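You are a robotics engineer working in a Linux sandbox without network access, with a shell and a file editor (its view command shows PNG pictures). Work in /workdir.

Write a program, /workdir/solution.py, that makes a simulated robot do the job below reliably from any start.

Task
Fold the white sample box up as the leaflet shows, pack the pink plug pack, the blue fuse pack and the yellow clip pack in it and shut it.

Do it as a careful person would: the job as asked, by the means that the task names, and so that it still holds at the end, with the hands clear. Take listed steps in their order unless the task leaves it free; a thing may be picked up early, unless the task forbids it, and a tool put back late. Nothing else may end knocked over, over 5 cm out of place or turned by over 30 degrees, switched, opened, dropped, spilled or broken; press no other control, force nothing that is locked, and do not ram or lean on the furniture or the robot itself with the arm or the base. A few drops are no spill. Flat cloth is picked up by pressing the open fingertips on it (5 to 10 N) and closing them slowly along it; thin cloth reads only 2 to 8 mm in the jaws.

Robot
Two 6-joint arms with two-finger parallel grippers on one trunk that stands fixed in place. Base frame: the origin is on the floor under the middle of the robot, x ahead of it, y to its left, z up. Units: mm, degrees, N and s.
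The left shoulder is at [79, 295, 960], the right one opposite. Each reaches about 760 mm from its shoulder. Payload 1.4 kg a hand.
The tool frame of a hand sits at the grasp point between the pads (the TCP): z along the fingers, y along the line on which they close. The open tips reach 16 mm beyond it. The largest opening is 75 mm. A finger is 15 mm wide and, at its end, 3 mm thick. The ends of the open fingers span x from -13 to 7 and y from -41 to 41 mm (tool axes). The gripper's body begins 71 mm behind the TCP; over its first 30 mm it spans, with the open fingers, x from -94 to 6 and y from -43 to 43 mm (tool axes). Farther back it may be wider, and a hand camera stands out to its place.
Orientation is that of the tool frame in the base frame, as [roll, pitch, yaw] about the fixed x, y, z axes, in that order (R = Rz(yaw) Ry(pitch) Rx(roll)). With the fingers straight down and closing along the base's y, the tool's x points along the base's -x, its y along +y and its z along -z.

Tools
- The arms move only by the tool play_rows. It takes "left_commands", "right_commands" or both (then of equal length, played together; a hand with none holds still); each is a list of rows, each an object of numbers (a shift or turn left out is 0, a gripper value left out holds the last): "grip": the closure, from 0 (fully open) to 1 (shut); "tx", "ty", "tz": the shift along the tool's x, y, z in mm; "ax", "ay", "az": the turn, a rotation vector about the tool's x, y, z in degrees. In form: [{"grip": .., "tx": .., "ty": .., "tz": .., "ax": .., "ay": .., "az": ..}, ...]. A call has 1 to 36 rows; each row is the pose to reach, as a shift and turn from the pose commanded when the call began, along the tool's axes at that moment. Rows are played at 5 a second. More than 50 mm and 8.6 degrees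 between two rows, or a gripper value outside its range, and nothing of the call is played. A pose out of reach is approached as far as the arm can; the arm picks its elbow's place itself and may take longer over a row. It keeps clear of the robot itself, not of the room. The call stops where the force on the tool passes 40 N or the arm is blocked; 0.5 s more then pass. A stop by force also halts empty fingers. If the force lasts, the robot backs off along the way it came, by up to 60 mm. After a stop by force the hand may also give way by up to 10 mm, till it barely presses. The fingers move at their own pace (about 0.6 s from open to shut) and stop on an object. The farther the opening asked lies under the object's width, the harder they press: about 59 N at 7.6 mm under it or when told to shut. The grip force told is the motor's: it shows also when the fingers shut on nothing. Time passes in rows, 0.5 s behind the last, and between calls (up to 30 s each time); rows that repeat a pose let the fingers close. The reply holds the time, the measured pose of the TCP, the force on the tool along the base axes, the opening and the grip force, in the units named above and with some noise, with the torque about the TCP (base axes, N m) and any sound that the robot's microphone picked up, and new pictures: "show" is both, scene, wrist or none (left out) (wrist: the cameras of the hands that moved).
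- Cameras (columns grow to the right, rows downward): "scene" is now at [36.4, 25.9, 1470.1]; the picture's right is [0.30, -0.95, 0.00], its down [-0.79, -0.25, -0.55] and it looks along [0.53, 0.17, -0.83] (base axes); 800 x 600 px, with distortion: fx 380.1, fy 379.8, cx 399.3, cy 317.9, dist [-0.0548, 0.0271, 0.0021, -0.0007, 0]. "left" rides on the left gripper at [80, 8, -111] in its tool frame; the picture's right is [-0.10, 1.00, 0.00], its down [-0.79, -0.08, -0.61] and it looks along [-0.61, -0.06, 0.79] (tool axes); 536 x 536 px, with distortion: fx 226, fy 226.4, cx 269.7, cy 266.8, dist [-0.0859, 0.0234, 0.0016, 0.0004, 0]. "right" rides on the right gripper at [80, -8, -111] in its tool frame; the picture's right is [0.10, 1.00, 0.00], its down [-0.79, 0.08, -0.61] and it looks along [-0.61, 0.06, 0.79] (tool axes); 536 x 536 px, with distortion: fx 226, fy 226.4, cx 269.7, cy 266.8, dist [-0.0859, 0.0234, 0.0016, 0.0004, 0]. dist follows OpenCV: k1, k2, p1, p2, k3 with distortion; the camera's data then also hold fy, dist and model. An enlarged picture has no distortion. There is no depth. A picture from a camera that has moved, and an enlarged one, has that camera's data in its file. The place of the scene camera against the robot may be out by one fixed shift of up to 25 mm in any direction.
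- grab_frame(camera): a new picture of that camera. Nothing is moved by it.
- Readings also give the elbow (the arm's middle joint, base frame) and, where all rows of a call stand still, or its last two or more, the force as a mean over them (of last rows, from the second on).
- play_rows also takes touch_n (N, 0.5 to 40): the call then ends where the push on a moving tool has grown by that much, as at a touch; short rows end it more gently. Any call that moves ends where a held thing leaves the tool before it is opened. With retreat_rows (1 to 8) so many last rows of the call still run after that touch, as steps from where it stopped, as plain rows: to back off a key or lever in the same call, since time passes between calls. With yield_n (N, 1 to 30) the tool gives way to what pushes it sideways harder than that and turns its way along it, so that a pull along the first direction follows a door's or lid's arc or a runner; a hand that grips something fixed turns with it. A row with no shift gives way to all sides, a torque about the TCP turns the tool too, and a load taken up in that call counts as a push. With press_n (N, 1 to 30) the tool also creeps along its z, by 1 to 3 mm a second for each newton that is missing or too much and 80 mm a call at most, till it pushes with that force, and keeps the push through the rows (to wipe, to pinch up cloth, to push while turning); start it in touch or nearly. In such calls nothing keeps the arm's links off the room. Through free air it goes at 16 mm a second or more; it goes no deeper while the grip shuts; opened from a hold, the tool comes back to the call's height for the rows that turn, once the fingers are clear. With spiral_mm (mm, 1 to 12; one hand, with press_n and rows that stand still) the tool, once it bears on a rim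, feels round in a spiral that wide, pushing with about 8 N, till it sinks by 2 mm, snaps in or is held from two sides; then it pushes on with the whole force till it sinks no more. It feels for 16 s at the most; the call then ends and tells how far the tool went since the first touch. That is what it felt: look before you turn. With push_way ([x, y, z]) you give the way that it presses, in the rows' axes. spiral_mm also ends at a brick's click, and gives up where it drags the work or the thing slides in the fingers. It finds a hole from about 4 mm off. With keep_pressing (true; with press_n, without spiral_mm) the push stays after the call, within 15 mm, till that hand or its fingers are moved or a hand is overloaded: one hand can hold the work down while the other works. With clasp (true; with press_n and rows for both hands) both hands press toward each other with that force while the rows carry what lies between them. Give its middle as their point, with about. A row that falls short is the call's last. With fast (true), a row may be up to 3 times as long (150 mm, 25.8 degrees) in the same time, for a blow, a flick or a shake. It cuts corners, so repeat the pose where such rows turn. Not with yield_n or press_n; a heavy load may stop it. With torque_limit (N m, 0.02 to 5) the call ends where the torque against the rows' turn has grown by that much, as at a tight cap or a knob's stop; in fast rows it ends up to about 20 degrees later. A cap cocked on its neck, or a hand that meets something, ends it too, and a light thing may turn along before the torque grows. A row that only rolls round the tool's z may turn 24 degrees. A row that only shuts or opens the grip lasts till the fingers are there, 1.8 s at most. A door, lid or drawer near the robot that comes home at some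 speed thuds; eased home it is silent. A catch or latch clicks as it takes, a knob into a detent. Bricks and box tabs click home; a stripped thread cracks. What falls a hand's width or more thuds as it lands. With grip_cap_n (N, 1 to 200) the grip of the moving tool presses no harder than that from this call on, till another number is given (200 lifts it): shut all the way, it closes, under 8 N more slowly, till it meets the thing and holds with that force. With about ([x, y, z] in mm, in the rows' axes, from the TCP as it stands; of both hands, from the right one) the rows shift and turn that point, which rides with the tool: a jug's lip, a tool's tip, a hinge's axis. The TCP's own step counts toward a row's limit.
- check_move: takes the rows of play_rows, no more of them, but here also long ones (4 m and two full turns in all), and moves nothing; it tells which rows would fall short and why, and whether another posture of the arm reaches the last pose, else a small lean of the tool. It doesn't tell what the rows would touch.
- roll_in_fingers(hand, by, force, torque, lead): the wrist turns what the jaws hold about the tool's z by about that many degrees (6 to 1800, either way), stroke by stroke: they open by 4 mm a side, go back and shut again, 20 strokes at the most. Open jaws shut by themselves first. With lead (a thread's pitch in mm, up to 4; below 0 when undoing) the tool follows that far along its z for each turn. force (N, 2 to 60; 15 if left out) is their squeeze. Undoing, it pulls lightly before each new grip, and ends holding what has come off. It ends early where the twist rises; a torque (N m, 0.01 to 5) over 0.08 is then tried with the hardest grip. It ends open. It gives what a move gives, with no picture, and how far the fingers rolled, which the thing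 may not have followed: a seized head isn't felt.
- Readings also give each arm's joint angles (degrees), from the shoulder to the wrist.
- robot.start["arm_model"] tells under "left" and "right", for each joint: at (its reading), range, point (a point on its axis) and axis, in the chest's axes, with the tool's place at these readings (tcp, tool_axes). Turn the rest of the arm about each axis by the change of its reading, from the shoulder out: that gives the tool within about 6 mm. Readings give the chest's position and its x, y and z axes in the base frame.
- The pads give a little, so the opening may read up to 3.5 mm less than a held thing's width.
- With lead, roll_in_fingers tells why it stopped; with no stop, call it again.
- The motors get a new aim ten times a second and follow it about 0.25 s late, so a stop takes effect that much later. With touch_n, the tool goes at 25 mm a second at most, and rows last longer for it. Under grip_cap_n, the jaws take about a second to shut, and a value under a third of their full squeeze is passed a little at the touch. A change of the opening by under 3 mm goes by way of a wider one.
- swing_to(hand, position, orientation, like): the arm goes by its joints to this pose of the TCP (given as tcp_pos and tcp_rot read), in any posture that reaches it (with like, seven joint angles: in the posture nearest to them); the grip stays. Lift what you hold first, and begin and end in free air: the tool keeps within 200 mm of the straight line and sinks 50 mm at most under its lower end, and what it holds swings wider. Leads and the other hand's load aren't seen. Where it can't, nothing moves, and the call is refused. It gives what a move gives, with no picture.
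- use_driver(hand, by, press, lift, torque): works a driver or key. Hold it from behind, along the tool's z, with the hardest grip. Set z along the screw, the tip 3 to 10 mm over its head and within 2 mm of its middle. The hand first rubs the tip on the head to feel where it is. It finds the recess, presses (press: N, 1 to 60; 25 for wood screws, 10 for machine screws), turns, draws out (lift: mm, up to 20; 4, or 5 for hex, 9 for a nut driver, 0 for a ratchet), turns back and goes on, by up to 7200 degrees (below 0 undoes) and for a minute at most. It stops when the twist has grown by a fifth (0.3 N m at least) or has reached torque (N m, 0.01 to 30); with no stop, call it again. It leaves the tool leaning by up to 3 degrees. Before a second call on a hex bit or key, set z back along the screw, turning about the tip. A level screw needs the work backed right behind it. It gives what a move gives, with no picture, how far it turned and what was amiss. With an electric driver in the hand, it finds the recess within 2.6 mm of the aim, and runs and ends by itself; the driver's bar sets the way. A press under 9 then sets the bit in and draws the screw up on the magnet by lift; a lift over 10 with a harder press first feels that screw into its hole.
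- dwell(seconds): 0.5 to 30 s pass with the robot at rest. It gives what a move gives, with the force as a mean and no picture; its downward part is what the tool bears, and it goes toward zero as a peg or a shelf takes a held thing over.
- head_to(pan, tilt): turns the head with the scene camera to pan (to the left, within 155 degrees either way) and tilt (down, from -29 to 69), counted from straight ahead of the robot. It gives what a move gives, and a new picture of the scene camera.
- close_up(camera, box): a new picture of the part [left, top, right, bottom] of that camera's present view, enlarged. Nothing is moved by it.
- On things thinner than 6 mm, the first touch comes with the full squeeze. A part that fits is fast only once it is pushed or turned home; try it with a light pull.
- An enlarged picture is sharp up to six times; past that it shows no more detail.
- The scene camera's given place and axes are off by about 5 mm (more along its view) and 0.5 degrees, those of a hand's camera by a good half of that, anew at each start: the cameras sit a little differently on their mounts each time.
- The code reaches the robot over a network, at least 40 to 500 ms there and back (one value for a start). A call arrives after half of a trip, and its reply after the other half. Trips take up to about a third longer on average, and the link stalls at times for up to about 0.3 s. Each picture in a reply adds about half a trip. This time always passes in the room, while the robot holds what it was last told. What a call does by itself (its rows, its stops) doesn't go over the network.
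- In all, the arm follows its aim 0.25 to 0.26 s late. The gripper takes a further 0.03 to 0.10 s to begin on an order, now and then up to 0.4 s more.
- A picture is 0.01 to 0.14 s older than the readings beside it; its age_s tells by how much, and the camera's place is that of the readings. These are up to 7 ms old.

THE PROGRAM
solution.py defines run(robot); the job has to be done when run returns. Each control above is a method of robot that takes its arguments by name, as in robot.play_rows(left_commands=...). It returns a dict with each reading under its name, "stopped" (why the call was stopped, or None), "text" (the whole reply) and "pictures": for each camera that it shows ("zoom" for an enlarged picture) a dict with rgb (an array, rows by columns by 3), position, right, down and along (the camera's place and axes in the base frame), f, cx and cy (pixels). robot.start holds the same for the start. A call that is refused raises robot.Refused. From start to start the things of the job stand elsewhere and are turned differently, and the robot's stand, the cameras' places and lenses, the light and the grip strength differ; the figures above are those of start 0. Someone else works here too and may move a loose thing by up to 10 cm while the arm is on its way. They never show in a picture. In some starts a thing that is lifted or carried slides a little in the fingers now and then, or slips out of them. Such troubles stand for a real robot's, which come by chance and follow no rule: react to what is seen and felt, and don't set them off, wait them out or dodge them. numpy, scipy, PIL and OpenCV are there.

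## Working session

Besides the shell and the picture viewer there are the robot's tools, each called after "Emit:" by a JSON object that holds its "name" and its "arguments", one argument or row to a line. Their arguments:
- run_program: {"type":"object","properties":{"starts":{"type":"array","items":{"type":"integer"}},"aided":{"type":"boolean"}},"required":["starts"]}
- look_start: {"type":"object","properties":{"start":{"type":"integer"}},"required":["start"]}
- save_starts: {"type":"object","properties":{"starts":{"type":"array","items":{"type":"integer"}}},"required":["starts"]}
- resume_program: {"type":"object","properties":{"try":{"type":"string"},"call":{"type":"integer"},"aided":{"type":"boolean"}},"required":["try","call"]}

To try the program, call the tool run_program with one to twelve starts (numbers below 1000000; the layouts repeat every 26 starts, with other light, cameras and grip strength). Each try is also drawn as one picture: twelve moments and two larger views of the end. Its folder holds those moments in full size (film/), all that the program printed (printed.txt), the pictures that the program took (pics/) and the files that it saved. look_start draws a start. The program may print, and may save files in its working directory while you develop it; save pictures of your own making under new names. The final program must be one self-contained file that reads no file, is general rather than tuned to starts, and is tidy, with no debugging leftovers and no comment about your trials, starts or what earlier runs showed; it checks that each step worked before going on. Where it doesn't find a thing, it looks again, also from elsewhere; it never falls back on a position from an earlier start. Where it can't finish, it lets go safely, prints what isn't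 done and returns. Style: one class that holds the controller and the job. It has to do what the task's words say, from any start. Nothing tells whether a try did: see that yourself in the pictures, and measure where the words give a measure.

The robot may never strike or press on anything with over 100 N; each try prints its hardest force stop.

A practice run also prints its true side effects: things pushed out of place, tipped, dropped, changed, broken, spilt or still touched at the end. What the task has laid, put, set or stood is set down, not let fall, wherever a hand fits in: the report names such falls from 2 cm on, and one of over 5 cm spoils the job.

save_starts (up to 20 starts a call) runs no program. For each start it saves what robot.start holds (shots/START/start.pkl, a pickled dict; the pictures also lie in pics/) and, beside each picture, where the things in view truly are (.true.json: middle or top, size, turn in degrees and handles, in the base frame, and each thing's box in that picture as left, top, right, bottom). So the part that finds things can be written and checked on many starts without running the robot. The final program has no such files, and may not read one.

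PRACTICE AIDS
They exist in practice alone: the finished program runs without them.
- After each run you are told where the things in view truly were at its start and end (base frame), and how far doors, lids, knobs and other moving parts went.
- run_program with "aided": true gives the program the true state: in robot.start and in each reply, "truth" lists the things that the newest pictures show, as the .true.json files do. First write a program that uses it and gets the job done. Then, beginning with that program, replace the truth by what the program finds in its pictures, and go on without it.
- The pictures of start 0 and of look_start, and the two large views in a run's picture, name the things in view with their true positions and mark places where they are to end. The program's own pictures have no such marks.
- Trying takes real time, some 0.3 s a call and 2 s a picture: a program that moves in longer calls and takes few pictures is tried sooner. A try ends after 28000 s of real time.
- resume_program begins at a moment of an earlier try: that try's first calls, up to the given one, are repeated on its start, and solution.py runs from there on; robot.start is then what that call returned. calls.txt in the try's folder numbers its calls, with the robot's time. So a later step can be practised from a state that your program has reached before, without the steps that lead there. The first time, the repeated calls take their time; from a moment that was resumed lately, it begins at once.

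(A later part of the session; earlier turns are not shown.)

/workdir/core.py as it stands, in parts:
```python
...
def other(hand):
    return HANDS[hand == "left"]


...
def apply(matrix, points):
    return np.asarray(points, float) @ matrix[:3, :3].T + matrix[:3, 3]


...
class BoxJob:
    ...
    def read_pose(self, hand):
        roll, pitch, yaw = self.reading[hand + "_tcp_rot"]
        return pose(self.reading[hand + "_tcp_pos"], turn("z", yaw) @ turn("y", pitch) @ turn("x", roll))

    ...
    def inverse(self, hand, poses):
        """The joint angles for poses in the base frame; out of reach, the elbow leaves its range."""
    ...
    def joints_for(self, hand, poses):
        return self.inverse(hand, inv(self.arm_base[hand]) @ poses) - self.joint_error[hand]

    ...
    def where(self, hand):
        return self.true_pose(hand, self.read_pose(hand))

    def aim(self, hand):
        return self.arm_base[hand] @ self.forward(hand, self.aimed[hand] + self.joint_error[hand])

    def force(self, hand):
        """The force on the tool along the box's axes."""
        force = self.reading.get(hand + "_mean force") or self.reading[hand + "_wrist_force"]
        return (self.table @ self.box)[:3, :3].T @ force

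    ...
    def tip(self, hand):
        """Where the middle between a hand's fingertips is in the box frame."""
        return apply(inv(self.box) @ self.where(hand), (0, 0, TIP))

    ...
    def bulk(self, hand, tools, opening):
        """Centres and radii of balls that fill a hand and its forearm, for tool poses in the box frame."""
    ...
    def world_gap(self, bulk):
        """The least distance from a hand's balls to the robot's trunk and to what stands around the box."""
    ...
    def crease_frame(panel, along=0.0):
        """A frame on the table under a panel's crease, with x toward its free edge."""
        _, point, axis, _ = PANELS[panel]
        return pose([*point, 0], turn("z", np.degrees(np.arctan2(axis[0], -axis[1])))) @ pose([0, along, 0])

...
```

```bash
cd /workdir && cat rect.py | head -40; cat build.py; cat dry.py; cat ed.py; ls runs/071_start7 | head -40; nproc
```

```text
from core import *
import pickle
POSES=[[509.47,207.41,-24.04],[523.08,91.5,6.13],[438.55,36.56,9.38],[494.17,110.5,20.1],[447.91,195.56,15.83],[422.86,188.62,11.77],[481.6,126.06,-20.94],[458.36,42.52,-4.73],[410.2,37.25,-17.57],[549.2,150.11,25.99],[374.6,131.08,-7.47],[404.28,164.1,11.22],[499.37,137.39,0.96]]
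class R: pass
def job(s,cls=BoxJob):
    r=R(); r.start=pickle.load(open(f'shots/{s}/start.pkl','rb')); r.Refused=KeyError; j=cls(r)
    x,y,a=POSES[s]; j.table=pose([x,y,750],turn('z',a)); j.arm_base={h:inv(j.table) for h in HANDS}; j.scene_base=inv(j.table); return j
if __name__=='__main__':
    ims=[]
    for s in range(12):
        j=job(s); p=j.scene; cam=j.scene_base@j.camera_pose(p)
        xs=np.arange(-200,260,2.); ys=np.arange(-420,360,2.)
        v=j.top_view(p,cam,np.asarray(p['rgb']),xs,ys,0).transpose(1,0,2)[::-1,::-1].copy()
        for x in (-150,-125,125,150,175): cv2.line(v,(0,int((258-x)/2)),(390,int((258-x)/2)),(255,0,0),1)
        cv2.putText(v,str(s),(3,18),0,.7,(255,255,0),2); ims.append(v)
    cv2.imwrite('pics/m.jpg',np.vstack([np.hstack(ims[i:i+4]) for i in (0,4,8)])[...,::-1])
import sys,glob,base64
parts=sorted(glob.glob('src/[0-8]*.py'))
src=''.join(open(p).read() for p in parts)
if len(sys.argv)>1:
    src+='\n'+open('src/90_dev.py').read()
    src+='\nSTATE=%r\n'%(base64.b64encode(open(sys.argv[2],'rb').read()).decode() if len(sys.argv)>2 else None)
    src+=open(sys.argv[1]).read()
    src+='''
_run=run
def run(robot):
    try: _run(robot)
    except Stuck as e: print('STUCK',e)
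'''
else: src=src.rstrip()+'\n\n\ndef run(robot):\n    BoxJob(robot).run()\n'
compile(src,'solution.py','exec')
open('solution.py','w').write(src)
open('core.py','w').write(''.join(open(p).read() for p in parts))
# dry run of the dev build against a mock robot: catches crashes and row limits
import os,sys,pickle,base64,numpy as np,time
sys.path.insert(0,'/workdir')
import solution as S
from solution import *
start=pickle.load(open('/workdir/shots/7/start.pkl','rb'))
os.makedirs('/tmp/dry',exist_ok=True); os.chdir('/tmp/dry')
class Mock:
    Refused=KeyError
    def __init__(s):
        s.start=start; st=pickle.loads(base64.b64decode(STATE)) if STATE else None
        s.r=dict(st['saved_reading'] if st else start); s.t=0
        s.cmd=dict(st['command']) if st else {h:pose(start[h+'_tcp_pos'],Rotation.from_euler('xyz',start[h+'_tcp_rot'],degrees=True).as_matrix()) for h in HANDS}
    def out(s,**k):
        for h in HANDS:
            s.r[h+'_tcp_pos']=s.cmd[h][:3,3].tolist(); s.r[h+'_tcp_rot']=Rotation.from_matrix(s.cmd[h][:3,:3]).as_euler('xyz',degrees=True).tolist()
        tr=[dict(name='white sample box '+n,now=45.,centre=[458,42,751],yaw=-5) for n in TN]
        return dict(s.r,text='',stopped=None,truth=tr,clock=round(s.t,1),**k)
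    def play_rows(s,**k):
        for h in HANDS:
            rows=k.get(h+'_commands')
            if not rows: continue
            assert 1<=len(rows)<=36; last=np.eye(4); s.t+=len(rows)/5+.7
            for r in rows:
                P=from_step([r[a] for a in ('tx','ty','tz','ax','ay','az')]); d=to_step(inv(last)@P); last=P
                assert norm(d[:3])<50 and norm(d[3:])<8.6 and 0<=r['grip']<=1,(d,r)
            s.cmd[h]=s.cmd[h]@last; s.r[h+'_gripper_width']=75*(1-r['grip'])
        return s.out()
    def swing_to(s,hand,position,orientation,**k):
        s.cmd[hand]=pose(position,Rotation.from_euler('xyz',orientation,degrees=True).as_matrix()); return s.out()
    def dwell(s,seconds): assert .5<=seconds<=30; s.t+=seconds; return s.out()
    def grab_frame(s,camera): return s.out(pictures={camera:dict(start['pictures'][camera])})
    def head_to(s,**k): return s.grab_frame('scene')
    def close_up(s,camera,box): return s.out(pictures={'zoom':dict(start['pictures'][camera])})
S.DRY=True
t=time.time(); S.run(Mock()); print('dry ok %.0fs'%(time.time()-t))
if len(sys.argv)>1: os.system("grep '^#' log.txt | grep -E '%s' | cut -c1-170"%sys.argv[1])
def sub(p,*pairs):
    import glob
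    p=glob.glob('/workdir/src/%s*.py'%p)[0] if len(p)==2 else p
    s=open(p).read()
    for a,b in pairs:
        assert s.count(a)==1,(p,a,s.count(a)); s=s.replace(a,b)
    open(p,'w').write(s)
def cut(p,a,b,new):
    import glob
    p=glob.glob('/workdir/src/%s*.py'%p)[0] if len(p)==2 else p
    s=open(p).read(); assert s.count(a)==1,(a,s.count(a)); i=s.index(a); k=s.index(b,i+1) if b else len(s)
    open(p,'w').write(s[:i]+new+s[k:])
calls.txt
film
film.png
log.txt
look_022.pkl
look_039.pkl
look_049.pkl
look_057.pkl
look_067.pkl
look_080.pkl
look_093.pkl
look_103.pkl
look_104.pkl
look_115.pkl
look_124.pkl
look_125.pkl
look_136.pkl
look_149.pkl
look_162.pkl
packs.pkl
pics
printed.txt
solution.py
states.pkl
2
```

```bash
cd /workdir && cat src/20_see.py; sed -n 68,82p runs/071_start7/calls.txt | cut -c1-200
```

```text
    # ---------------------------------------------------------------- the cameras

    @staticmethod
    def camera_pose(picture):
        axes = np.array([picture["right"], picture["down"], picture["along"]], float).T
        return pose(picture["position"], Rotation.from_matrix(axes).as_matrix())

    @staticmethod
    def project(picture, camera, points):
        local = (np.asarray(points, float) - camera[:3, 3]) @ camera[:3, :3]
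        depth = np.maximum(local[..., 2], 0.35 * norm(local, axis=-1))
        x, y = local[..., 0] / depth, local[..., 1] / depth
        if picture.get("dist") is not None:
            k1, k2, p1, p2, k3 = picture["dist"]
            r2 = x * x + y * y
            k = 1 + r2 * (k1 + r2 * (k2 + r2 * k3))
            x, y = x * k + 2 * p1 * x * y + p2 * (r2 + 2 * x * x), y * k + p1 * (r2 + 2 * y * y) + 2 * p2 * x * y
        return np.stack([picture["f"] * x + picture["cx"], picture.get("fy", picture["f"]) * y + picture["cy"]], -1)

    @staticmethod
    def whiteness(picture, blur):
        return cv2.GaussianBlur(np.asarray(picture["rgb"]).min(2).astype(np.float32), (0, 0), blur)

    @staticmethod
    def sample(image, pixels):
        return map_coordinates(image, [pixels[..., 1], pixels[..., 0]], order=1, mode="nearest")

    def top_view(self, picture, camera, image, xs, ys, height):
        """The image as seen from straight above on a level plane: rows along y, columns along x."""
        x, y = np.meshgrid(xs, ys)
        pixels = self.project(picture, camera, np.stack([x, y, np.full(x.shape, height)], -1)).astype(np.float32)
        return cv2.remap(image, pixels[..., 0], pixels[..., 1], cv2.INTER_LINEAR)

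    def enlarge(self, points):
        """An enlarged scene picture that holds these points of the table frame, and its camera in that frame."""
        pixels = self.project(self.scene, self.scene_base @ self.camera_pose(self.scene), points)
        size = np.array(self.scene["rgb"].shape[1::-1])
        half = size * np.clip((np.ptp(pixels, axis=0) / size).max() * 0.55, 1 / 12, 0.5)
        middle = np.clip((pixels.min(0) + pixels.max(0)) / 2, half, size - half)
        reply = self.robot.close_up(camera="scene", box=[int(v) for v in (*(middle - half), *(middle + half))])
        picture = reply["pictures"]["zoom"]
        return picture, self.scene_base @ self.camera_pose(picture)

    def hand_view(self, hand):
        """A picture of a hand's camera, and that camera in the table frame."""
        picture = {**self.robot.grab_frame(camera=hand)["pictures"][hand], "on hand": True}
        read = self.camera_pose(picture) @ inv(self.mount[hand])
        return picture, self.true_pose(hand, read) @ self.mount[hand] @ from_step(self.mount_error[hand])

    # ---------------------------------------------------------------- finding the flat blank

    @staticmethod
    def blank_mask(xs, ys, yaw=0.0):
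        """Which cells of a grid the flat blank covers."""
        mask = np.zeros((len(ys), len(xs)), np.uint8)
        for _, _, _, outline in PANELS.values():
            corners = (np.array(outline) @ turn("z", yaw)[:2, :2].T - [xs[0], ys[0]]) / (xs[1] - xs[0])
            cv2.fillPoly(mask, [np.round(corners * 16).astype(np.int32)], 1, shift=4)
        return mask

    @staticmethod
    @cache
    def rim_points(outline, spacing):
        """Points along an outline, and their outward normals."""
        corners = np.pad(outline, ((0, 0), (0, 1)))
        points, normals = [], []
        for a, b in zip(corners, np.roll(corners, -1, 0)):
            count = int(norm(b - a) / spacing)
            points += [a + (b - a) * (k + 0.5) / count for k in range(count)]
            normals += [np.cross(unit(b - a), [0, 0, 1])] * count
        return np.array(points), np.array(normals)

    def blank_edges(self):
        """The cut edges of the flat blank."""
        grid = np.arange(-300, 300, 0.5)
        mask = self.blank_mask(grid, grid)
        points, normals = map(np.vstack, zip(*[self.rim_points(tuple(p[3]), 4.0) for p in PANELS.values()]))
        beyond = np.round((points + 1.5 * normals + 300) * 2).astype(int)
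        cut = mask[beyond[:, 1], beyond[:, 0]] == 0
        return map(np.vstack, zip((points[cut], normals[cut]), *[self.rim_points(tuple(slot), 4.0) for slot in SLOTS]))

    def search_blank(self, picture):
        """The blank's rough pose in the base frame, and how well its shape matches there."""
        camera, image = self.camera_pose(picture), self.whiteness(picture, 1.0)
        xs, ys, grid = np.arange(0, 1000, 6.0), np.arange(-700, 800, 6.0), np.arange(-282, 283, 6.0)
        heights = np.arange(600, 901, 30.0)
        views = [self.top_view(picture, camera, image, xs, ys, z) for z in heights]
        best = (0.0, None)
        for yaw in range(-60, 61, 4):
            inside = self.blank_mask(grid, grid, yaw)
            around = cv2.dilate(inside, np.ones((7, 7), np.uint8)) - inside
            rim = inside - cv2.erode(inside, np.ones((7, 7), np.uint8))
            kernel = (inside / inside.sum() + rim / rim.sum() - 2 * around / around.sum()).astype(np.float32) / 2
            for z, view in zip(heights, views):
                _, score, _, (col, row) = cv2.minMaxLoc(cv2.filter2D(view, -1, kernel, borderType=cv2.BORDER_REPLICATE))
                if score > best[0]:
                    best = (score, pose([xs[col], ys[row], z - CARD], turn("z", yaw)))
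        return best

    def fit_blank(self, picture, camera, slack):
        """The camera's pose against the flat blank, from a guess; also the share of its edges that were found."""
        points, normals = self.blank_edges()
        size = np.array(picture["rgb"].shape[1::-1])

        def outline(guess, every=1):
            at, out = points[::every].copy(), normals[::every]
            at[:, 2] = np.where(((guess[:3, 3] - at) * out).sum(1) > 0, 0.0, CARD)
            pixels = self.project(picture, guess, at)
            along = unit(self.project(picture, guess, at + np.cross([0, 0, 0.5], out)) - pixels)
            seen = ((pixels > 6) & (pixels < size - 6)).all(1) & ~self.behind_own_hand(picture, pixels)
            return at[seen], pixels[seen], along[seen, ::-1] * [-1, 1]

        def contrast(guess):
            _, pixels, out = outline(guess, 3)
            return np.clip(self.sample(soft, pixels - 5 * out) - self.sample(soft, pixels + 5 * out), -20, 80).sum()

        soft, sharp = self.whiteness(picture, 3.0), self.whiteness(picture, 0.7)
        tries = np.linspace(-slack, slack, 13)
        camera = max((camera @ from_step([0, 0, 0, x, y, z]) for x in tries for y in tries for z in (-3, 0, 3)),
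                     key=contrast)
        for reach in (14, 10, 6, 3, 3):
            at, pixels, out = outline(camera)
            offsets = np.arange(-reach, reach + 0.01, 0.25)
            line = pixels[:, None] + out[:, None] * offsets[:, None]
            fall = self.sample(sharp, line - out[:, None]) - self.sample(sharp, line + out[:, None])
            pick = (fall * np.exp(-(offsets / max(1.7 * reach, 12)) ** 2)).argmax(1)
            found = (fall.max(1) > 15) & (pick > 0) & (pick < len(offsets) - 1)
            if found.sum() < 40:
                return camera, 0.0
            edge = line[found, pick[found]]
            fit = least_squares(lambda s: ((self.project(picture, camera @ from_step(s), at[found]) - edge)
                                           * out[found]).sum(1), np.zeros(6), loss="cauchy", f_scale=reach / 6)
            camera = camera @ from_step(fit.x)
        return camera, (abs(fit.fun) < 1.5).sum() / len(at)

    @staticmethod
    def behind_own_hand(picture, pixels):
        """Which pixels of a hand's camera its own gripper may cover."""
        x, y = abs(pixels[..., 0] - picture["cx"]) / picture["f"], (pixels[..., 1] - picture["cy"]) / picture["f"]
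        return (y > -0.19) & (x < 0.52 + y) & picture.get("on hand", False)

    def find_blank(self):
        """Find the flat blank with the scene camera and lay the table frame on it."""
        for pan, tilt in ((8, 58), (35, 58), (-25, 58), (8, 42)):
            self.reading = self.robot.head_to(pan=pan, tilt=tilt)
            self.scene = self.reading["pictures"]["scene"]
            score, guess = self.search_blank(self.scene)
            if score < 15:
                continue
            self.scene_base = inv(guess)
            picture, camera = self.enlarge([(x, y, 0) for x in (-125, 125) for y in (-165, 260)])
            camera, share = self.fit_blank(picture, camera, 1.2)
            if share > 0.6:
                self.scene_base = camera @ inv(self.camera_pose(picture))
                seen = inv(self.scene_base)
                self.table = pose(seen[:3, 3], turn("z", np.degrees(np.arctan2(seen[1, 0], seen[0, 0]))))
                self.arm_base = {h: inv(self.table) for h in HANDS}
                return
        raise Stuck("the flat box was not found")

    # ---------------------------------------------------------------- learning where the hands truly are

    def sight_fingertips(self, hand):
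        """Note the rays from a hand's camera to its open fingertips, seen against the white card."""
        view = self.robot.start["pictures"][hand]
        half = self.reading[hand + "_gripper_width"] / 2 + 1.4
        tips = np.array([[6.5, -half, 15.5], [6.5, half, 15.5]])
        middle = self.project(view, self.mount[hand], tips).mean(0)
        reply = self.robot.close_up(camera=hand, box=[int(v) for v in (*(middle - 85), *(middle + 85))])
        picture = reply["pictures"]["zoom"]
        image, rays = self.whiteness(picture, 0.7), []
        for u, v in self.project(picture, self.mount[hand], tips):
            cols, rows = np.arange(u - 40, u + 40, 0.25), np.arange(v - 40, v + 50, 0.25)
            patch = self.sample(image, np.stack(np.meshgrid(cols, rows), -1))
            dark, light = np.percentile(patch, (3, 70))
            _, labels, stats, _ = cv2.connectedComponentsWithStats((patch < (dark + light) / 2).astype(np.uint8))
            finger = 1 + stats[1:, cv2.CC_STAT_AREA].argmax()
            top = stats[finger, cv2.CC_STAT_TOP]
            across = cols[labels[min(top + 32, len(rows) - 1)] == finger]
            if top == 0 or light - dark < 40 or not 32 <= len(across) <= 100:
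                return False
            rays.append([(across.mean() - picture["cx"]) / picture["f"], (rows[top] - picture["cy"]) / picture["f"]])
        self.tip_rays[hand] = tips, np.array(rays)
        return True

    def fit_arm(self, hand):
        """Fit the errors of an arm's joints, base and camera mount to all its sightings of the blank."""
        reads, cameras = map(np.array, zip(*self.sightings[hand]))
        joints = self.inverse(hand, reads)
        usual = np.array([0.7, 0.7, 1, 4, 4, 4, 20, 20, 20, 0.6, 0.6, 1.2, 2.5, 2.5, 2.5, 0.3, 0.3, 0.3])
        shoulder = pose(self.shoulder[hand])

        def misfit(scaled):
            errors = scaled * usual
            self.joint_error[hand], self.mount_error[hand] = errors[:6], errors[12:]
            self.arm_base[hand] = inv(self.table) @ shoulder @ from_step(errors[6:12]) @ inv(shoulder)
            tool_in_camera = inv(self.mount[hand] @ from_step(errors[12:]))
            tools = self.arm_base[hand] @ self.forward(hand, joints + errors[:6])
            parts = [(to_step(inv(tools) @ cameras @ tool_in_camera) / [1, 1, 1, 0.3, 0.3, 0.3]).ravel(), scaled]
            if hand in self.tip_rays:
                tips = apply(tool_in_camera, self.tip_rays[hand][0])
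                parts.append((tips[:, :2] / tips[:, 2:] - self.tip_rays[hand][1]).ravel() / 0.001)
            return np.concatenate(parts)

        return misfit(least_squares(misfit, np.zeros(18), loss="soft_l1", f_scale=3.0).x)

    def sighting_poses(self, hand):
        """Poses over the flat blank, the first one high and all unlike each other, from which much of it is seen."""
        out = -apply(inv(self.table @ self.box), self.shoulder[hand])
        *place, spin, lean, side = np.random.default_rng(0).uniform(
            (-90, -120, 40, -100, 0, -25), (70, 150, 65, 100, 42, 25), (700, 6)).T
        rotations = turn("z", np.degrees(np.arctan2(out[1], out[0]))) @ turn("y", -lean) @ turn("x", side) @ turn("z", spin)
        tools = placed(np.transpose(place), rotations @ DOWN, (0, 0, TIP))
        raised = pose([0, 0, 60]) @ tools
        room = np.min([self.reach_room(hand, tools), self.reach_room(hand, raised),
                       self.world_gap(self.bulk(hand, tools, FULL_OPENING)) - 15], 0)
        lens, (points, _) = {**self.robot.start["pictures"][hand], "on hand": True}, self.blank_edges()
        pixels = np.array([self.project(lens, tool @ self.mount[hand], points) for tool in tools])
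        seen = (((pixels > 20) & (pixels < len(lens["rgb"]) - 20)).all(-1) & ~self.behind_own_hand(lens, pixels)).mean(1)
        good = np.flatnonzero(room > 12)
        good = good[np.argsort(-seen[good])][:max(8, (seen[good] > 0.45).sum())]
        joints, chosen = self.joints_for(hand, self.box @ tools[good]), [0]
        for _ in range(6):
            chosen.append(norm(joints[:, None] - joints[chosen], axis=-1).min(1).argmax())
        return [raised[good[0]], *tools[good[chosen[1:]]]]

    def calibrate(self, hand):
        """Sight the flat blank from several poses of a hand, to learn how far its readings are off."""
        self.sightings[hand], self.sighted_at[hand] = [], self.box
        for tool in self.sighting_poses(hand):
            self.travel(hand, pose([0, 0, 40 * (not self.sightings[hand] and tool[2, 3] < 100)]) @ tool, FULL_OPENING, np.inf)
            picture, camera = self.hand_view(hand)
            camera, share = self.fit_blank(picture, inv(self.box) @ camera, 8 / (1 + len(self.sightings[hand])))
            if share < 0.6:
                continue
            self.sightings[hand].append((self.camera_pose(picture) @ inv(self.mount[hand]), self.box @ camera))
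            rays = apply(camera @ inv(self.mount[hand]), [(12, y, TIP) for y in (-46, 46)]) - camera[:3, 3]
            behind = camera[:3, 3] - rays * camera[2, 3] / rays[:, 2:]
            if hand not in self.tip_rays and np.min([outside(p[3], behind) for p in PANELS.values()], 0).max() < 1:
                self.sight_fingertips(hand)
            self.fit_arm(hand)

    def calibrated(self, hand):
        return len(self.sightings[hand]) >= 5 and apart(self.sighted_at[hand], self.box) < 2.5


68 196.4 s play_rows
69 197.3 s play_rows
70 198.4 s play_rows
71 199.2 s play_rows
72 200.1 s play_rows
73 201.0 s play_rows
74 201.1 s grab_frame
75 205.9 s play_rows
76 213.9 s play_rows
77 215.8 s play_rows
78 216.0 s grab_frame
79 221.4 s play_rows
80 221.6 s close_up
81 229.8 s play_rows
82 230.9 s play_rows
```

```bash
cd /workdir && cat > st.py <<'E'
from core import *
import pickle,re,glob
np.set_printoptions(precision=1,suppress=True,linewidth=200)
def states(d):
    g=open(d+'/states.pkl','rb'); o={}
    try:
        while True:
            k,s=pickle.load(g); o[k]=s
    except EOFError: return o
def load(s,cls=BoxJob):
    j=cls.__new__(cls); j.__dict__.update(pickle.loads(s)); j.reading=j.saved_reading; return j
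E
cat > /tmp/a.py <<'E'
from st import *
for d in sorted(glob.glob('runs/071*')):
    S=states(d); L=[l for l in open(d+'/log.txt') if l[0]=='#']
    for i,l in enumerate(L):
        if 'pinch' in l and 'side' in l and 'glance' in L[i+1]:
            n=int(L[i+1].split()[1])
            if n+1 not in S: continue
            j=load(S[n+1]); p=' '.join(l.split()[2:4]); h=l.split()[5]
            if j.angle[p]>10: continue
            C=inv(j.box@j.crease_frame(p)); T=C@j.where(h); w=j.reading[h+'_gripper_width']
            t=apply(T,[(x,y,16) for y in(-w/2,w/2) for x in(-6,7)]).reshape(2,2,3); t=np.array([a[a[:,2].argmin()] for a in t]); t=t[t[:,0].argsort()]
            r=[x for x in L[i:] if 'LOOK' in x]
            print(d[-7:],l[9:].strip()[:60],'in',t[0][[0,2]],'out',t[1][[0,2]],'F',(inv(j.crease_frame(p))[:3,:3]@j.force(h)),j.joints_for(h,j.where(h)).round(),r[0].split(']')[-1].strip() if r else '')
E
PYTHONPATH=. python3 /tmp/a.py
```

```text
Traceback (most recent call last):
  File "/tmp/a.py", line 1, in <module>
    from st import *
  File "/workdir/st.py", line 1, in <module>
    from core import *
  File "/workdir/core.py", line 9, in <module>
    import cv2
ModuleNotFoundError: No module named 'cv2'
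```

```bash
cd /workdir && echo $PYTHONPATH; cp /tmp/a.py a_.py; python3 a_.py
```

```text
_start0 near side 26 left [-71.5   0. ] (-1, 0) in [-20.5  -0.8] out [54.4 -3. ] F [ 3.9 -1.  20.2] [ -3.  38. 106.  33.  -1. -66.] NS=17/18
_start0 far side 30 left [71.5  0. ] (1, 0) in [-27.7  -1.8] out [46.2 -4.2] F [ 7.   0.3 21.7] [-19.  65.  54.  61.  -1. -93.] FS=4/3
_start0 far side 30 left [71.5  0. ] (1, 0) in [-29.3  -2.4] out [45.3 -5.5] F [ 5.9  0.5 21.8] [-19.  66.  53.  63.  -1. -93.] FS=34/19
_start1 near side 30 left [-71.5   0. ] (1, 30) in [-21.5  -4.5] out [52.9 -8. ] F [ 4.  -1.1 21.4] [-25.  39. 105.  19.  23.  53.] 
start10 near side 30 left [-71.5   0. ] (-1, 0) in [-18.4  -1.1] out [56.3 -2.7] F [ 5.2 -1.4 23.7] [ -24.   22.  134.   28.    0. -104.] NS=22/23
start10 far side 30 left [71.5  0. ] (-1, 0) in [-29.3   2.2] out [45.3 -1. ] F [ 4.6 -0.4 24.7] [-28.  59.  66.  62.   2.  73.] FS=32/21
_start3 near side 30 left [-71.5   0. ] (1, 15) in [-21.9  -0.9] out [53.1 -3.1] F [ 1.5  1.7 21.8] [-32.  41. 100.  26.  10.  35.] NS=16/18
_start3 far side 30 left [71.5 22. ] (-1, -15) in [-27.4  -2. ] out [46.8 -5.3] F [ 4.2  0.2 21.3] [-14.  68.  47.  57.  15.  49.] FS=18/16
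_start5 near side 30 left [-71.5   0. ] (1, 0) in [-20.9   0.9] out [53.8 -2.1] F [ 4.2  1.2 21.8] [-33.  31. 118.  30.  -3.  48.] NS=22/24
_start5 far side 30 left [71.5  0. ] (-1, 0) in [-27.   -0.4] out [47.5 -3.4] F [ 5.3 -1.  23.3] [-18.  62.  60.  61.   0.  62.] FS=8/6
_start5 far side 30 left [71.5  0. ] (-1, 0) in [-26.9  -0.1] out [47.5 -2.5] F [ 3.9 -0.4 21.6] [-19.  62.  60.  61.  -0.  62.] FS=36/26
_start7 near side 30 left [-71.5   0. ] (-1, 15) in [-20.5  -0.4] out [54.4 -2.6] F [ 0.  -1.7 24. ] [ -28.   38.  112.   26.   12. -113.] NS=19/20
_start7 far side 30 left [71.5 22. ] (1, -15) in [-49.6  10.2] out [24.1  1.5] F [-1.4  4.5 21.4] [ -18.   80.   25.   81.   14. -102.] FS=2/0
_start7 far side 30 left [ 71.5 -22. ] (1, -30) in [-46.5   6.2] out [27.1  0. ] F [-5.6  5.4 20.5] [ -20.   81.   30.   69.   29. -104.] FS=2/0
_start7 far side 30 right [71.5  0. ] (1, 30) in [-252.9  237.6] out [-242.7  239.3] F [0.2 0.3 0.8] [-31.  -5. 104.  80.  -0. -31.] 
_start7 far side 30 left [71.5 22. ] (1, -15) in [-42.6   6.2] out [30.9 -0.6] F [-5.   3.5 23. ] [ -17.   77.   33.   76.   14. -102.] FS=2/0
_start7 far side 30 left [71.5 22. ] (1, -15) in [-34.1   2.1] out [40.4 -1.3] F [-1.1  3.4 20.4] [ -17.   76.   35.   72.   13. -102.] FS=5/4
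```

```bash
cd /workdir && cat > /tmp/a.py <<'E'
from st import *
S=states('runs/071_start7')
for n in [68,69,70,71,72,73,75,76,81,86,94,99,116,121,137,142,150,155]:
    j=load(S[n]); h='right' if 115<n<123 else 'left'
    print(n,j.tip(h),apply(inv(j.box)@j.aim(h),(0,0,16)),j.force(h),j.aimed[h],j.inverse(h,j.read_pose(h)),j.reading[h+'_gripper_width'],j.world_gap(j.bulk(h,inv(j.box)@j.where(h),75)).round())
E
python3 /tmp/a.py; ls runs/071_start7/pics | sed -n 30,50p; ls runs/071_start7/film
```

```text
68 [ 24.3  26.6 -15. ] [ 30.   30.  -39.1] [-3.9  1.3  7. ] [ -17.9   85.4   26.5   83.1   14.3 -103.1] [ -18.    87.6   17.2   92.2   15.6 -103. ] 74.2 11.0
69 [54.6 19.6  3.4] [ 30.   30.  -39.1] [ 0.8  1.4 12.1] [ -17.9   85.4   26.5   83.1   14.3 -103.1] [ -17.9   82.7   22.1   84.    15.8 -102.9] 74.6 14.0
70 [60.  18.5  8.6] [ 30.   30.  -39.1] [-3.   2.7 13.5] [ -17.9   85.4   26.5   83.1   14.3 -103.1] [ -17.6   81.3   24.2   82.    16.8 -102.8] 74.6 18.0
71 [56.9 19.1  6.8] [ 30.   30.  -39.1] [ 0.8  1.8 13.7] [ -17.9   85.4   26.5   83.1   14.3 -103.1] [ -17.6   82.1   23.    83.3   16.7 -102.8] 74.6 16.0
72 [65.8 16.4 15.6] [ 30.   30.  -39.1] [-2.   5.3 20. ] [ -17.9   85.4   26.5   83.1   14.3 -103.1] [ -17.7   79.    27.3   79.2   16.7 -103. ] 74.2 26.0
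73 [57.6 18.3  8.6] [ 30.   30.  -39.1] [-1.4  4.2 20. ] [ -17.9   85.4   26.5   83.1   14.3 -103.1] [ -17.7   80.    26.6   81.    16.5 -103. ] 74.2 18.0
75 [58.8 19.2  7.3] [ 24.5  46.9 -82.9] [-1.4  4.5 21.4] [ -18.4   88.4   28.4   78.9    7.8 -102.8] [ -18.3   80.3   25.4   81.3   14.1 -101.9] 74.2 22.0
76 [80.4 18.2 29.5] [76.2 16.2 24.1] [-0.9  0.  -0.7] [ -20.8   46.5   97.6    6.5    5.8 -103.9] [ -20.5   45.9   98.1    5.4    5.8 -104.2] 74.6 35.0
81 [ 58.  -21.1  10.5] [ 36.2 -14.5 -40.4] [ 0.4  3.6 12.3] [ -18.5   88.3   26.5   76.    28.8 -105.1] [ -17.7   83.9   25.5   76.    32.4 -104.1] 74.2 10.0
86 [ 62.5 -25.2  16. ] [ 36.2 -14.5 -40.4] [-3.7 12.2 24.9] [ -18.5   88.3   26.5   76.    28.8 -105.1] [ -17.8   84.2   24.2   75.9   33.2 -104.9] 73.9 14.0
94 [14.7 52.4 -9.5] [ 29.3  50.5 -36.4] [-1.5  3.5  8.6] [ -15.7   85.2   26.5   84.    14.3 -100.5] [ -15.4   87.    18.1   95.1   15.4 -100. ] 74.2 -7.0
99 [52.  44.4  9.4] [ 29.3  50.5 -36.4] [-4.4  5.7 19.5] [ -15.7   85.2   26.5   84.    14.3 -100.5] [ -15.7   80.4   25.4   84.1   15.  -100.7] 74.2 21.0
116 [87.6  3.9 28.5] [86.6  6.1 18.7] [3.1 1.2 0.5] [ 29.5  73.7  32.9  51.6 -29.3 -48. ] [ 29.4  74.5  28.8  55.2 -28.9 -47.3] 74.9 28.0
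121 [88.2  7.7 29.3] [86.6  6.1 18.7] [-0.1 -1.4  0.1] [ 29.5  73.7  32.9  51.6 -29.3 -48. ] [ 29.5  71.4  35.3  50.2 -29.3 -47.9] 74.9 28.0
137 [59.1 22.9 -2.2] [ 55.4  23.8 -15.8] [-1.7  1.1  2.3] [ -17.    82.5   26.5   80.7   14.3 -103. ] [ -16.9   81.6   25.2   82.1   14.4 -103.1] 74.2 11.0
142 [75.  18.6 13.7] [ 55.4  23.8 -15.8] [-0.9  4.1 17.6] [ -17.    82.5   26.5   80.7   14.3 -103. ] [ -16.7   79.1   27.    78.4   15.2 -102.8] 73.9 28.0
150 [ 49.7  27.3 -18.2] [ 55.3  23.8 -16.4] [-2.6  0.4  1.9] [ -17.    82.6   26.5   80.6   14.3 -103. ] [ -16.8   83.8   24.4   83.2   14.3 -103. ] 74.9 -7.0
155 [77.1 18.6  4.9] [ 55.3  23.8 -16.4] [ 3.5  3.  12.3] [ -17.    82.6   26.5   80.6   14.3 -103. ] [ -16.8   81.2   24.6   78.6   14.9 -103. ] 74.9 19.0
028_zoom.png
031_right.json
031_right.png
034_right.json
034_right.png
035_zoom.json
035_zoom.png
037_right.json
037_right.png
040_right.json
040_right.png
042_right.json
042_right.png
045_right.json
045_right.png
048_right.json
048_right.png
050_zoom.json
050_zoom.png
055_left.json
055_left.png
00_0s.png
01_17s.png
02_38s.png
03_62s.png
04_90s.png
05_123s.png
06_150s.png
07_196s.png
08_247s.png
09_303s.png
10_357s.png
11_412s.png
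```

View /workdir/runs/071_start7/film.png

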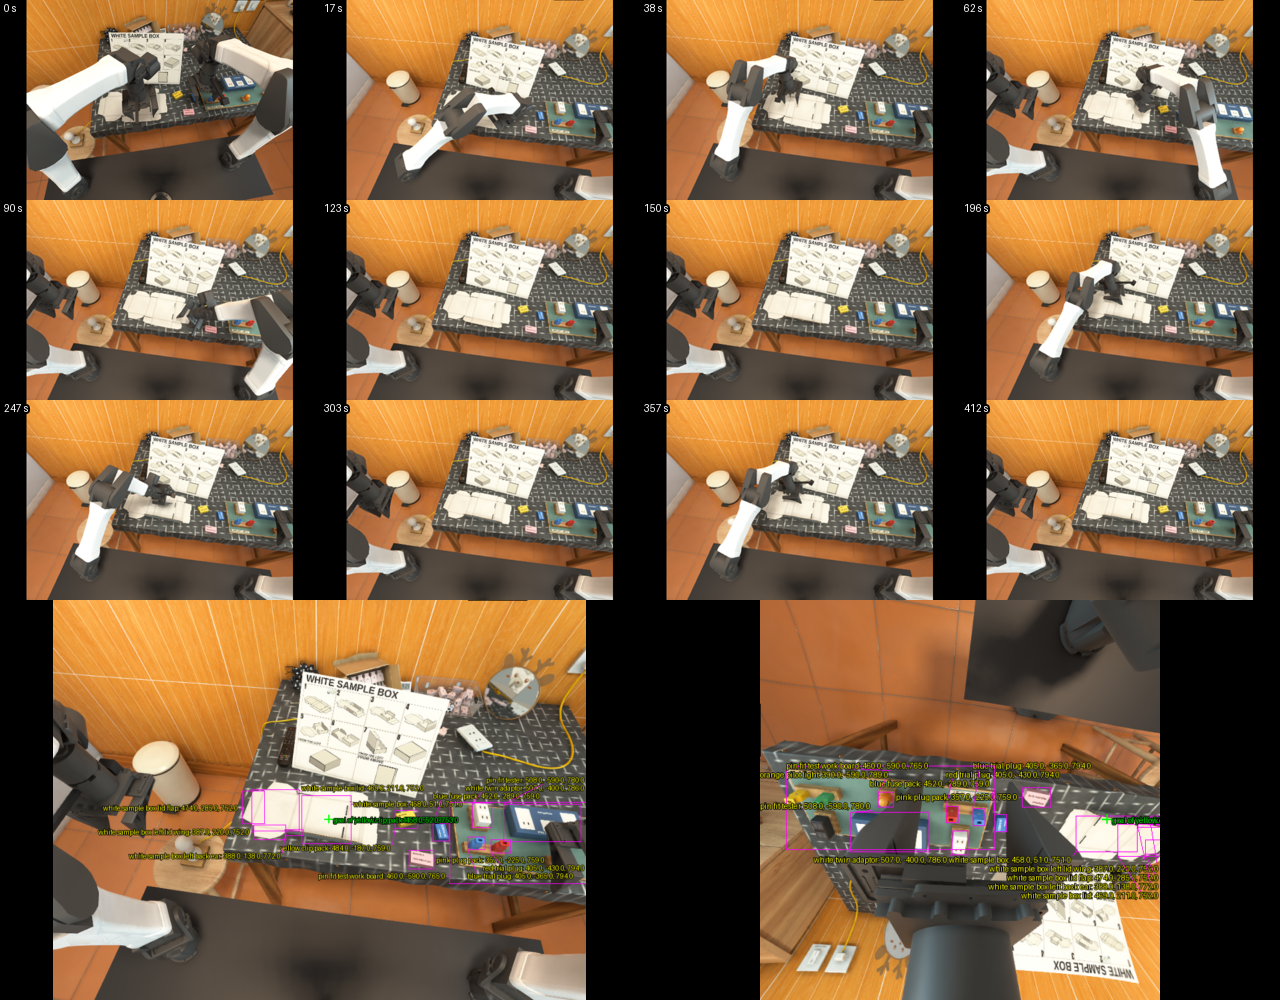

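```bash
cd /workdir && grep -h "^224 " runs/071_start0/log.txt | cut -c1-700; grep -h "^151 " runs/071_start3/log.txt | cut -c1-500;  grep -h "^15[24] " runs/071_start10/log.txt | cut -c1-500; grep -h "^42 " runs/071_start1/log.txt | cut -c1-700; tail -3 runs/071_start1/printed.txt | cut -c1-400; cat > /tmp/a.py <<'E'
from st import *
for d,ns,h in (('0',(223,224,225),'right'),('3',(150,151,152),'right'),('10',(151,152,153),'left'),('1',(41,42,43),'left')):
  S=states('runs/071_start'+d)
  for n in ns:
    if n not in S: continue
    j=load(S[n]); o=other(h); b=j.bulk(h,inv(j.box)@j.where(h),0); b2=j.bulk(o,inv(j.box)@j.aim(o),0); b3=j.bulk(o,inv(j.box)@j.where(o),0)
    def near(a,b):
        D=norm(a[0][:,None]-b[0],axis=-1)-a[1][:,None]-b[1]; k=np.unravel_index(D.argmin(),D.shape); return round(D.min()),int(k[0]-len(a[1])),int(k[1]-len(b[1]))
    print(d,n,j.tip(h),j.tip(o),j.inverse(h,j.read_pose(h)).round(),j.inverse(o,j.read_pose(o)).round(),near(b,b2),near(b,b3),j.world_gap(b).round())
  print(j.joint_error)
E
python3 /tmp/a.py
```

```text
224 play_rows 610.4 [([2.3, -0.4, 14.4], 0.0), ([1.2, -0.7, 1.7], 0.0)] ["right hand out of reach, approached as far as the arm can: row 4 (row 4: the arm would meet the robot's body; short by 13.0 mm and 0.0 degrees)"] 
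151 play_rows 503.9 [([0.1, -0.4, 14.2], 0.0), ([-0.9, -0.1, 1.1], 0.0)] ['right hand out of reach, approached as far as the arm can: row 22 (row 22: the arm would meet the other arm; short by 19.0 mm and 3.0 degrees)'] 
152 play_rows 495.1 [([-0.9, 1.7, 0.9], 0.0), ([-1.1, 2.3, 13.1], 0.0)] ['left hand out of reach, approached as far as the arm can: row 14 (row 14: the arm would meet the other arm; short by 37.0 mm and 7.0 degrees)', 'the left forearm leant on something, up to 6 N'] 
154 dwell 504.8 [([0.7, 1.1, 0.2], 0.0), ([-0.4, -0.1, 13.6], 0.0)] ['the left forearm leant on something, up to 4 N'] 
42 play_rows 118.2 [([1.1, -0.9, 2.1], 49.6), ([-0.2, 0.1, -0.1], 75.0)] ['stopped in row 16 (left hand): the force on the tool passed its limit at 44 N (the readings are from after the stop); the commanded pose is now the measured one'] stopped in row 16 (left hand): the force on the tool passed its limit at 44 N (the readings are from after the stop); the commanded pose is now the measured one
Refused: it found no way there; nothing moved
0 223 [-118.8  -80.8   38.3] [ 0.3 35.3  1.4] [ 59.  29. 114.  17.  13. 109.] [-22.  47.  88.  47.   9.  55.] (111, -6, -2) (117, -25, -27) 3.0
0 224 [-119.2  -81.9    5.5] [ 0.3 35.3  1.4] [ 60.  34. 116.  10.  14. 109.] [-22.  47.  88.  47.   9.  55.] (110, -25, -27) (114, -25, -27) -18.0
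{'left': array([ 0.1,  0.2,  0.6,  0.7,  1. , -2.4]), 'right': array([-0.1,  0.2,  0.7, -1.6, -1.4,  1.9])}
3 150 [-436.5 -398.4  232.8] [ -5.2 -44.7   1.1] [-31.  -5. 105.  80.   0. -31.] [-30.  59.  64.  53.  11.  64.] (442, -25, -4) (431, -25, -4) 110.0
3 151 [ -87.2 -154.2  142.8] [ -5.3 -44.7   1.2] [ 42.  28.  93.  37.  19. -49.] [-30.  59.  63.  53.  11.  64.] (11, -27, -3) (11, -27, -4) 169.0
3 152 [ -87.5 -153.6  142.6] [ -5.3 -44.7   1.1] [ 42.  28.  93.  38.  19. -49.] [-30.  59.  63.  53.  11.  64.] (11, -27, -3) (11, -27, -4) 168.0
{'left': array([-0.1,  0.6,  0.5, -0.4, -1.2,  2.2]), 'right': array([ 0. ,  0.1,  0.1, -0. ,  0. , -2.9])}
10 151 [-188.9  288.7  234.1] [-1.4 43.8  1.8] [ 31.  -4. 104.  80.  -0.  31.] [ 41.  73.  54.  21. -56.   4.] (402, -27, -4) (349, -27, -25) 117.0
10 152 [-61.3 -21.5 112.1] [-1.4 43.6  1.9] [-46.  12. 118.  41. -15.  33.] [ 41.  73.  54.  22. -56.   4.] (39, -28, -2) (34, -25, -2) 89.0
10 153 [-61.4 -21.6 112. ] [-1.4 43.6  1.9] [-46.  12. 118.  41. -15.  33.] [ 41.  73.  54.  22. -56.   4.] (39, -28, -2) (34, -25, -2) 89.0
{'left': array([ 0.1,  0.2,  0.7, -5.3, -0.8, -3.4]), 'right': array([ 0.3,  0.5,  0.4,  2.6,  1.7, -0.2])}
1 41 [-87.5  -1.7  -2.9] [-350.  -492.5  229.8] [-25.  39. 105.  19.  23.  53.] [-31.  -5. 105.  80.  -0. -31.] (492, -27, -25) (491, -27, -25) 35.0
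1 42 [-87.7  -2.1  17.5] [-350.1 -492.6  229.7] [-18.  79.  31.  92.  42.  59.] [-31.  -5. 105.  80.  -0. -31.] (522, -27, -25) (521, -27, -25) 51.0
{'left': array([ 0.2,  0.1, -0.2, -0.3,  1.4,  3.4]), 'right': array([-0.1,  0.7, -0. , -3.3, -2. ,  1. ])}
```

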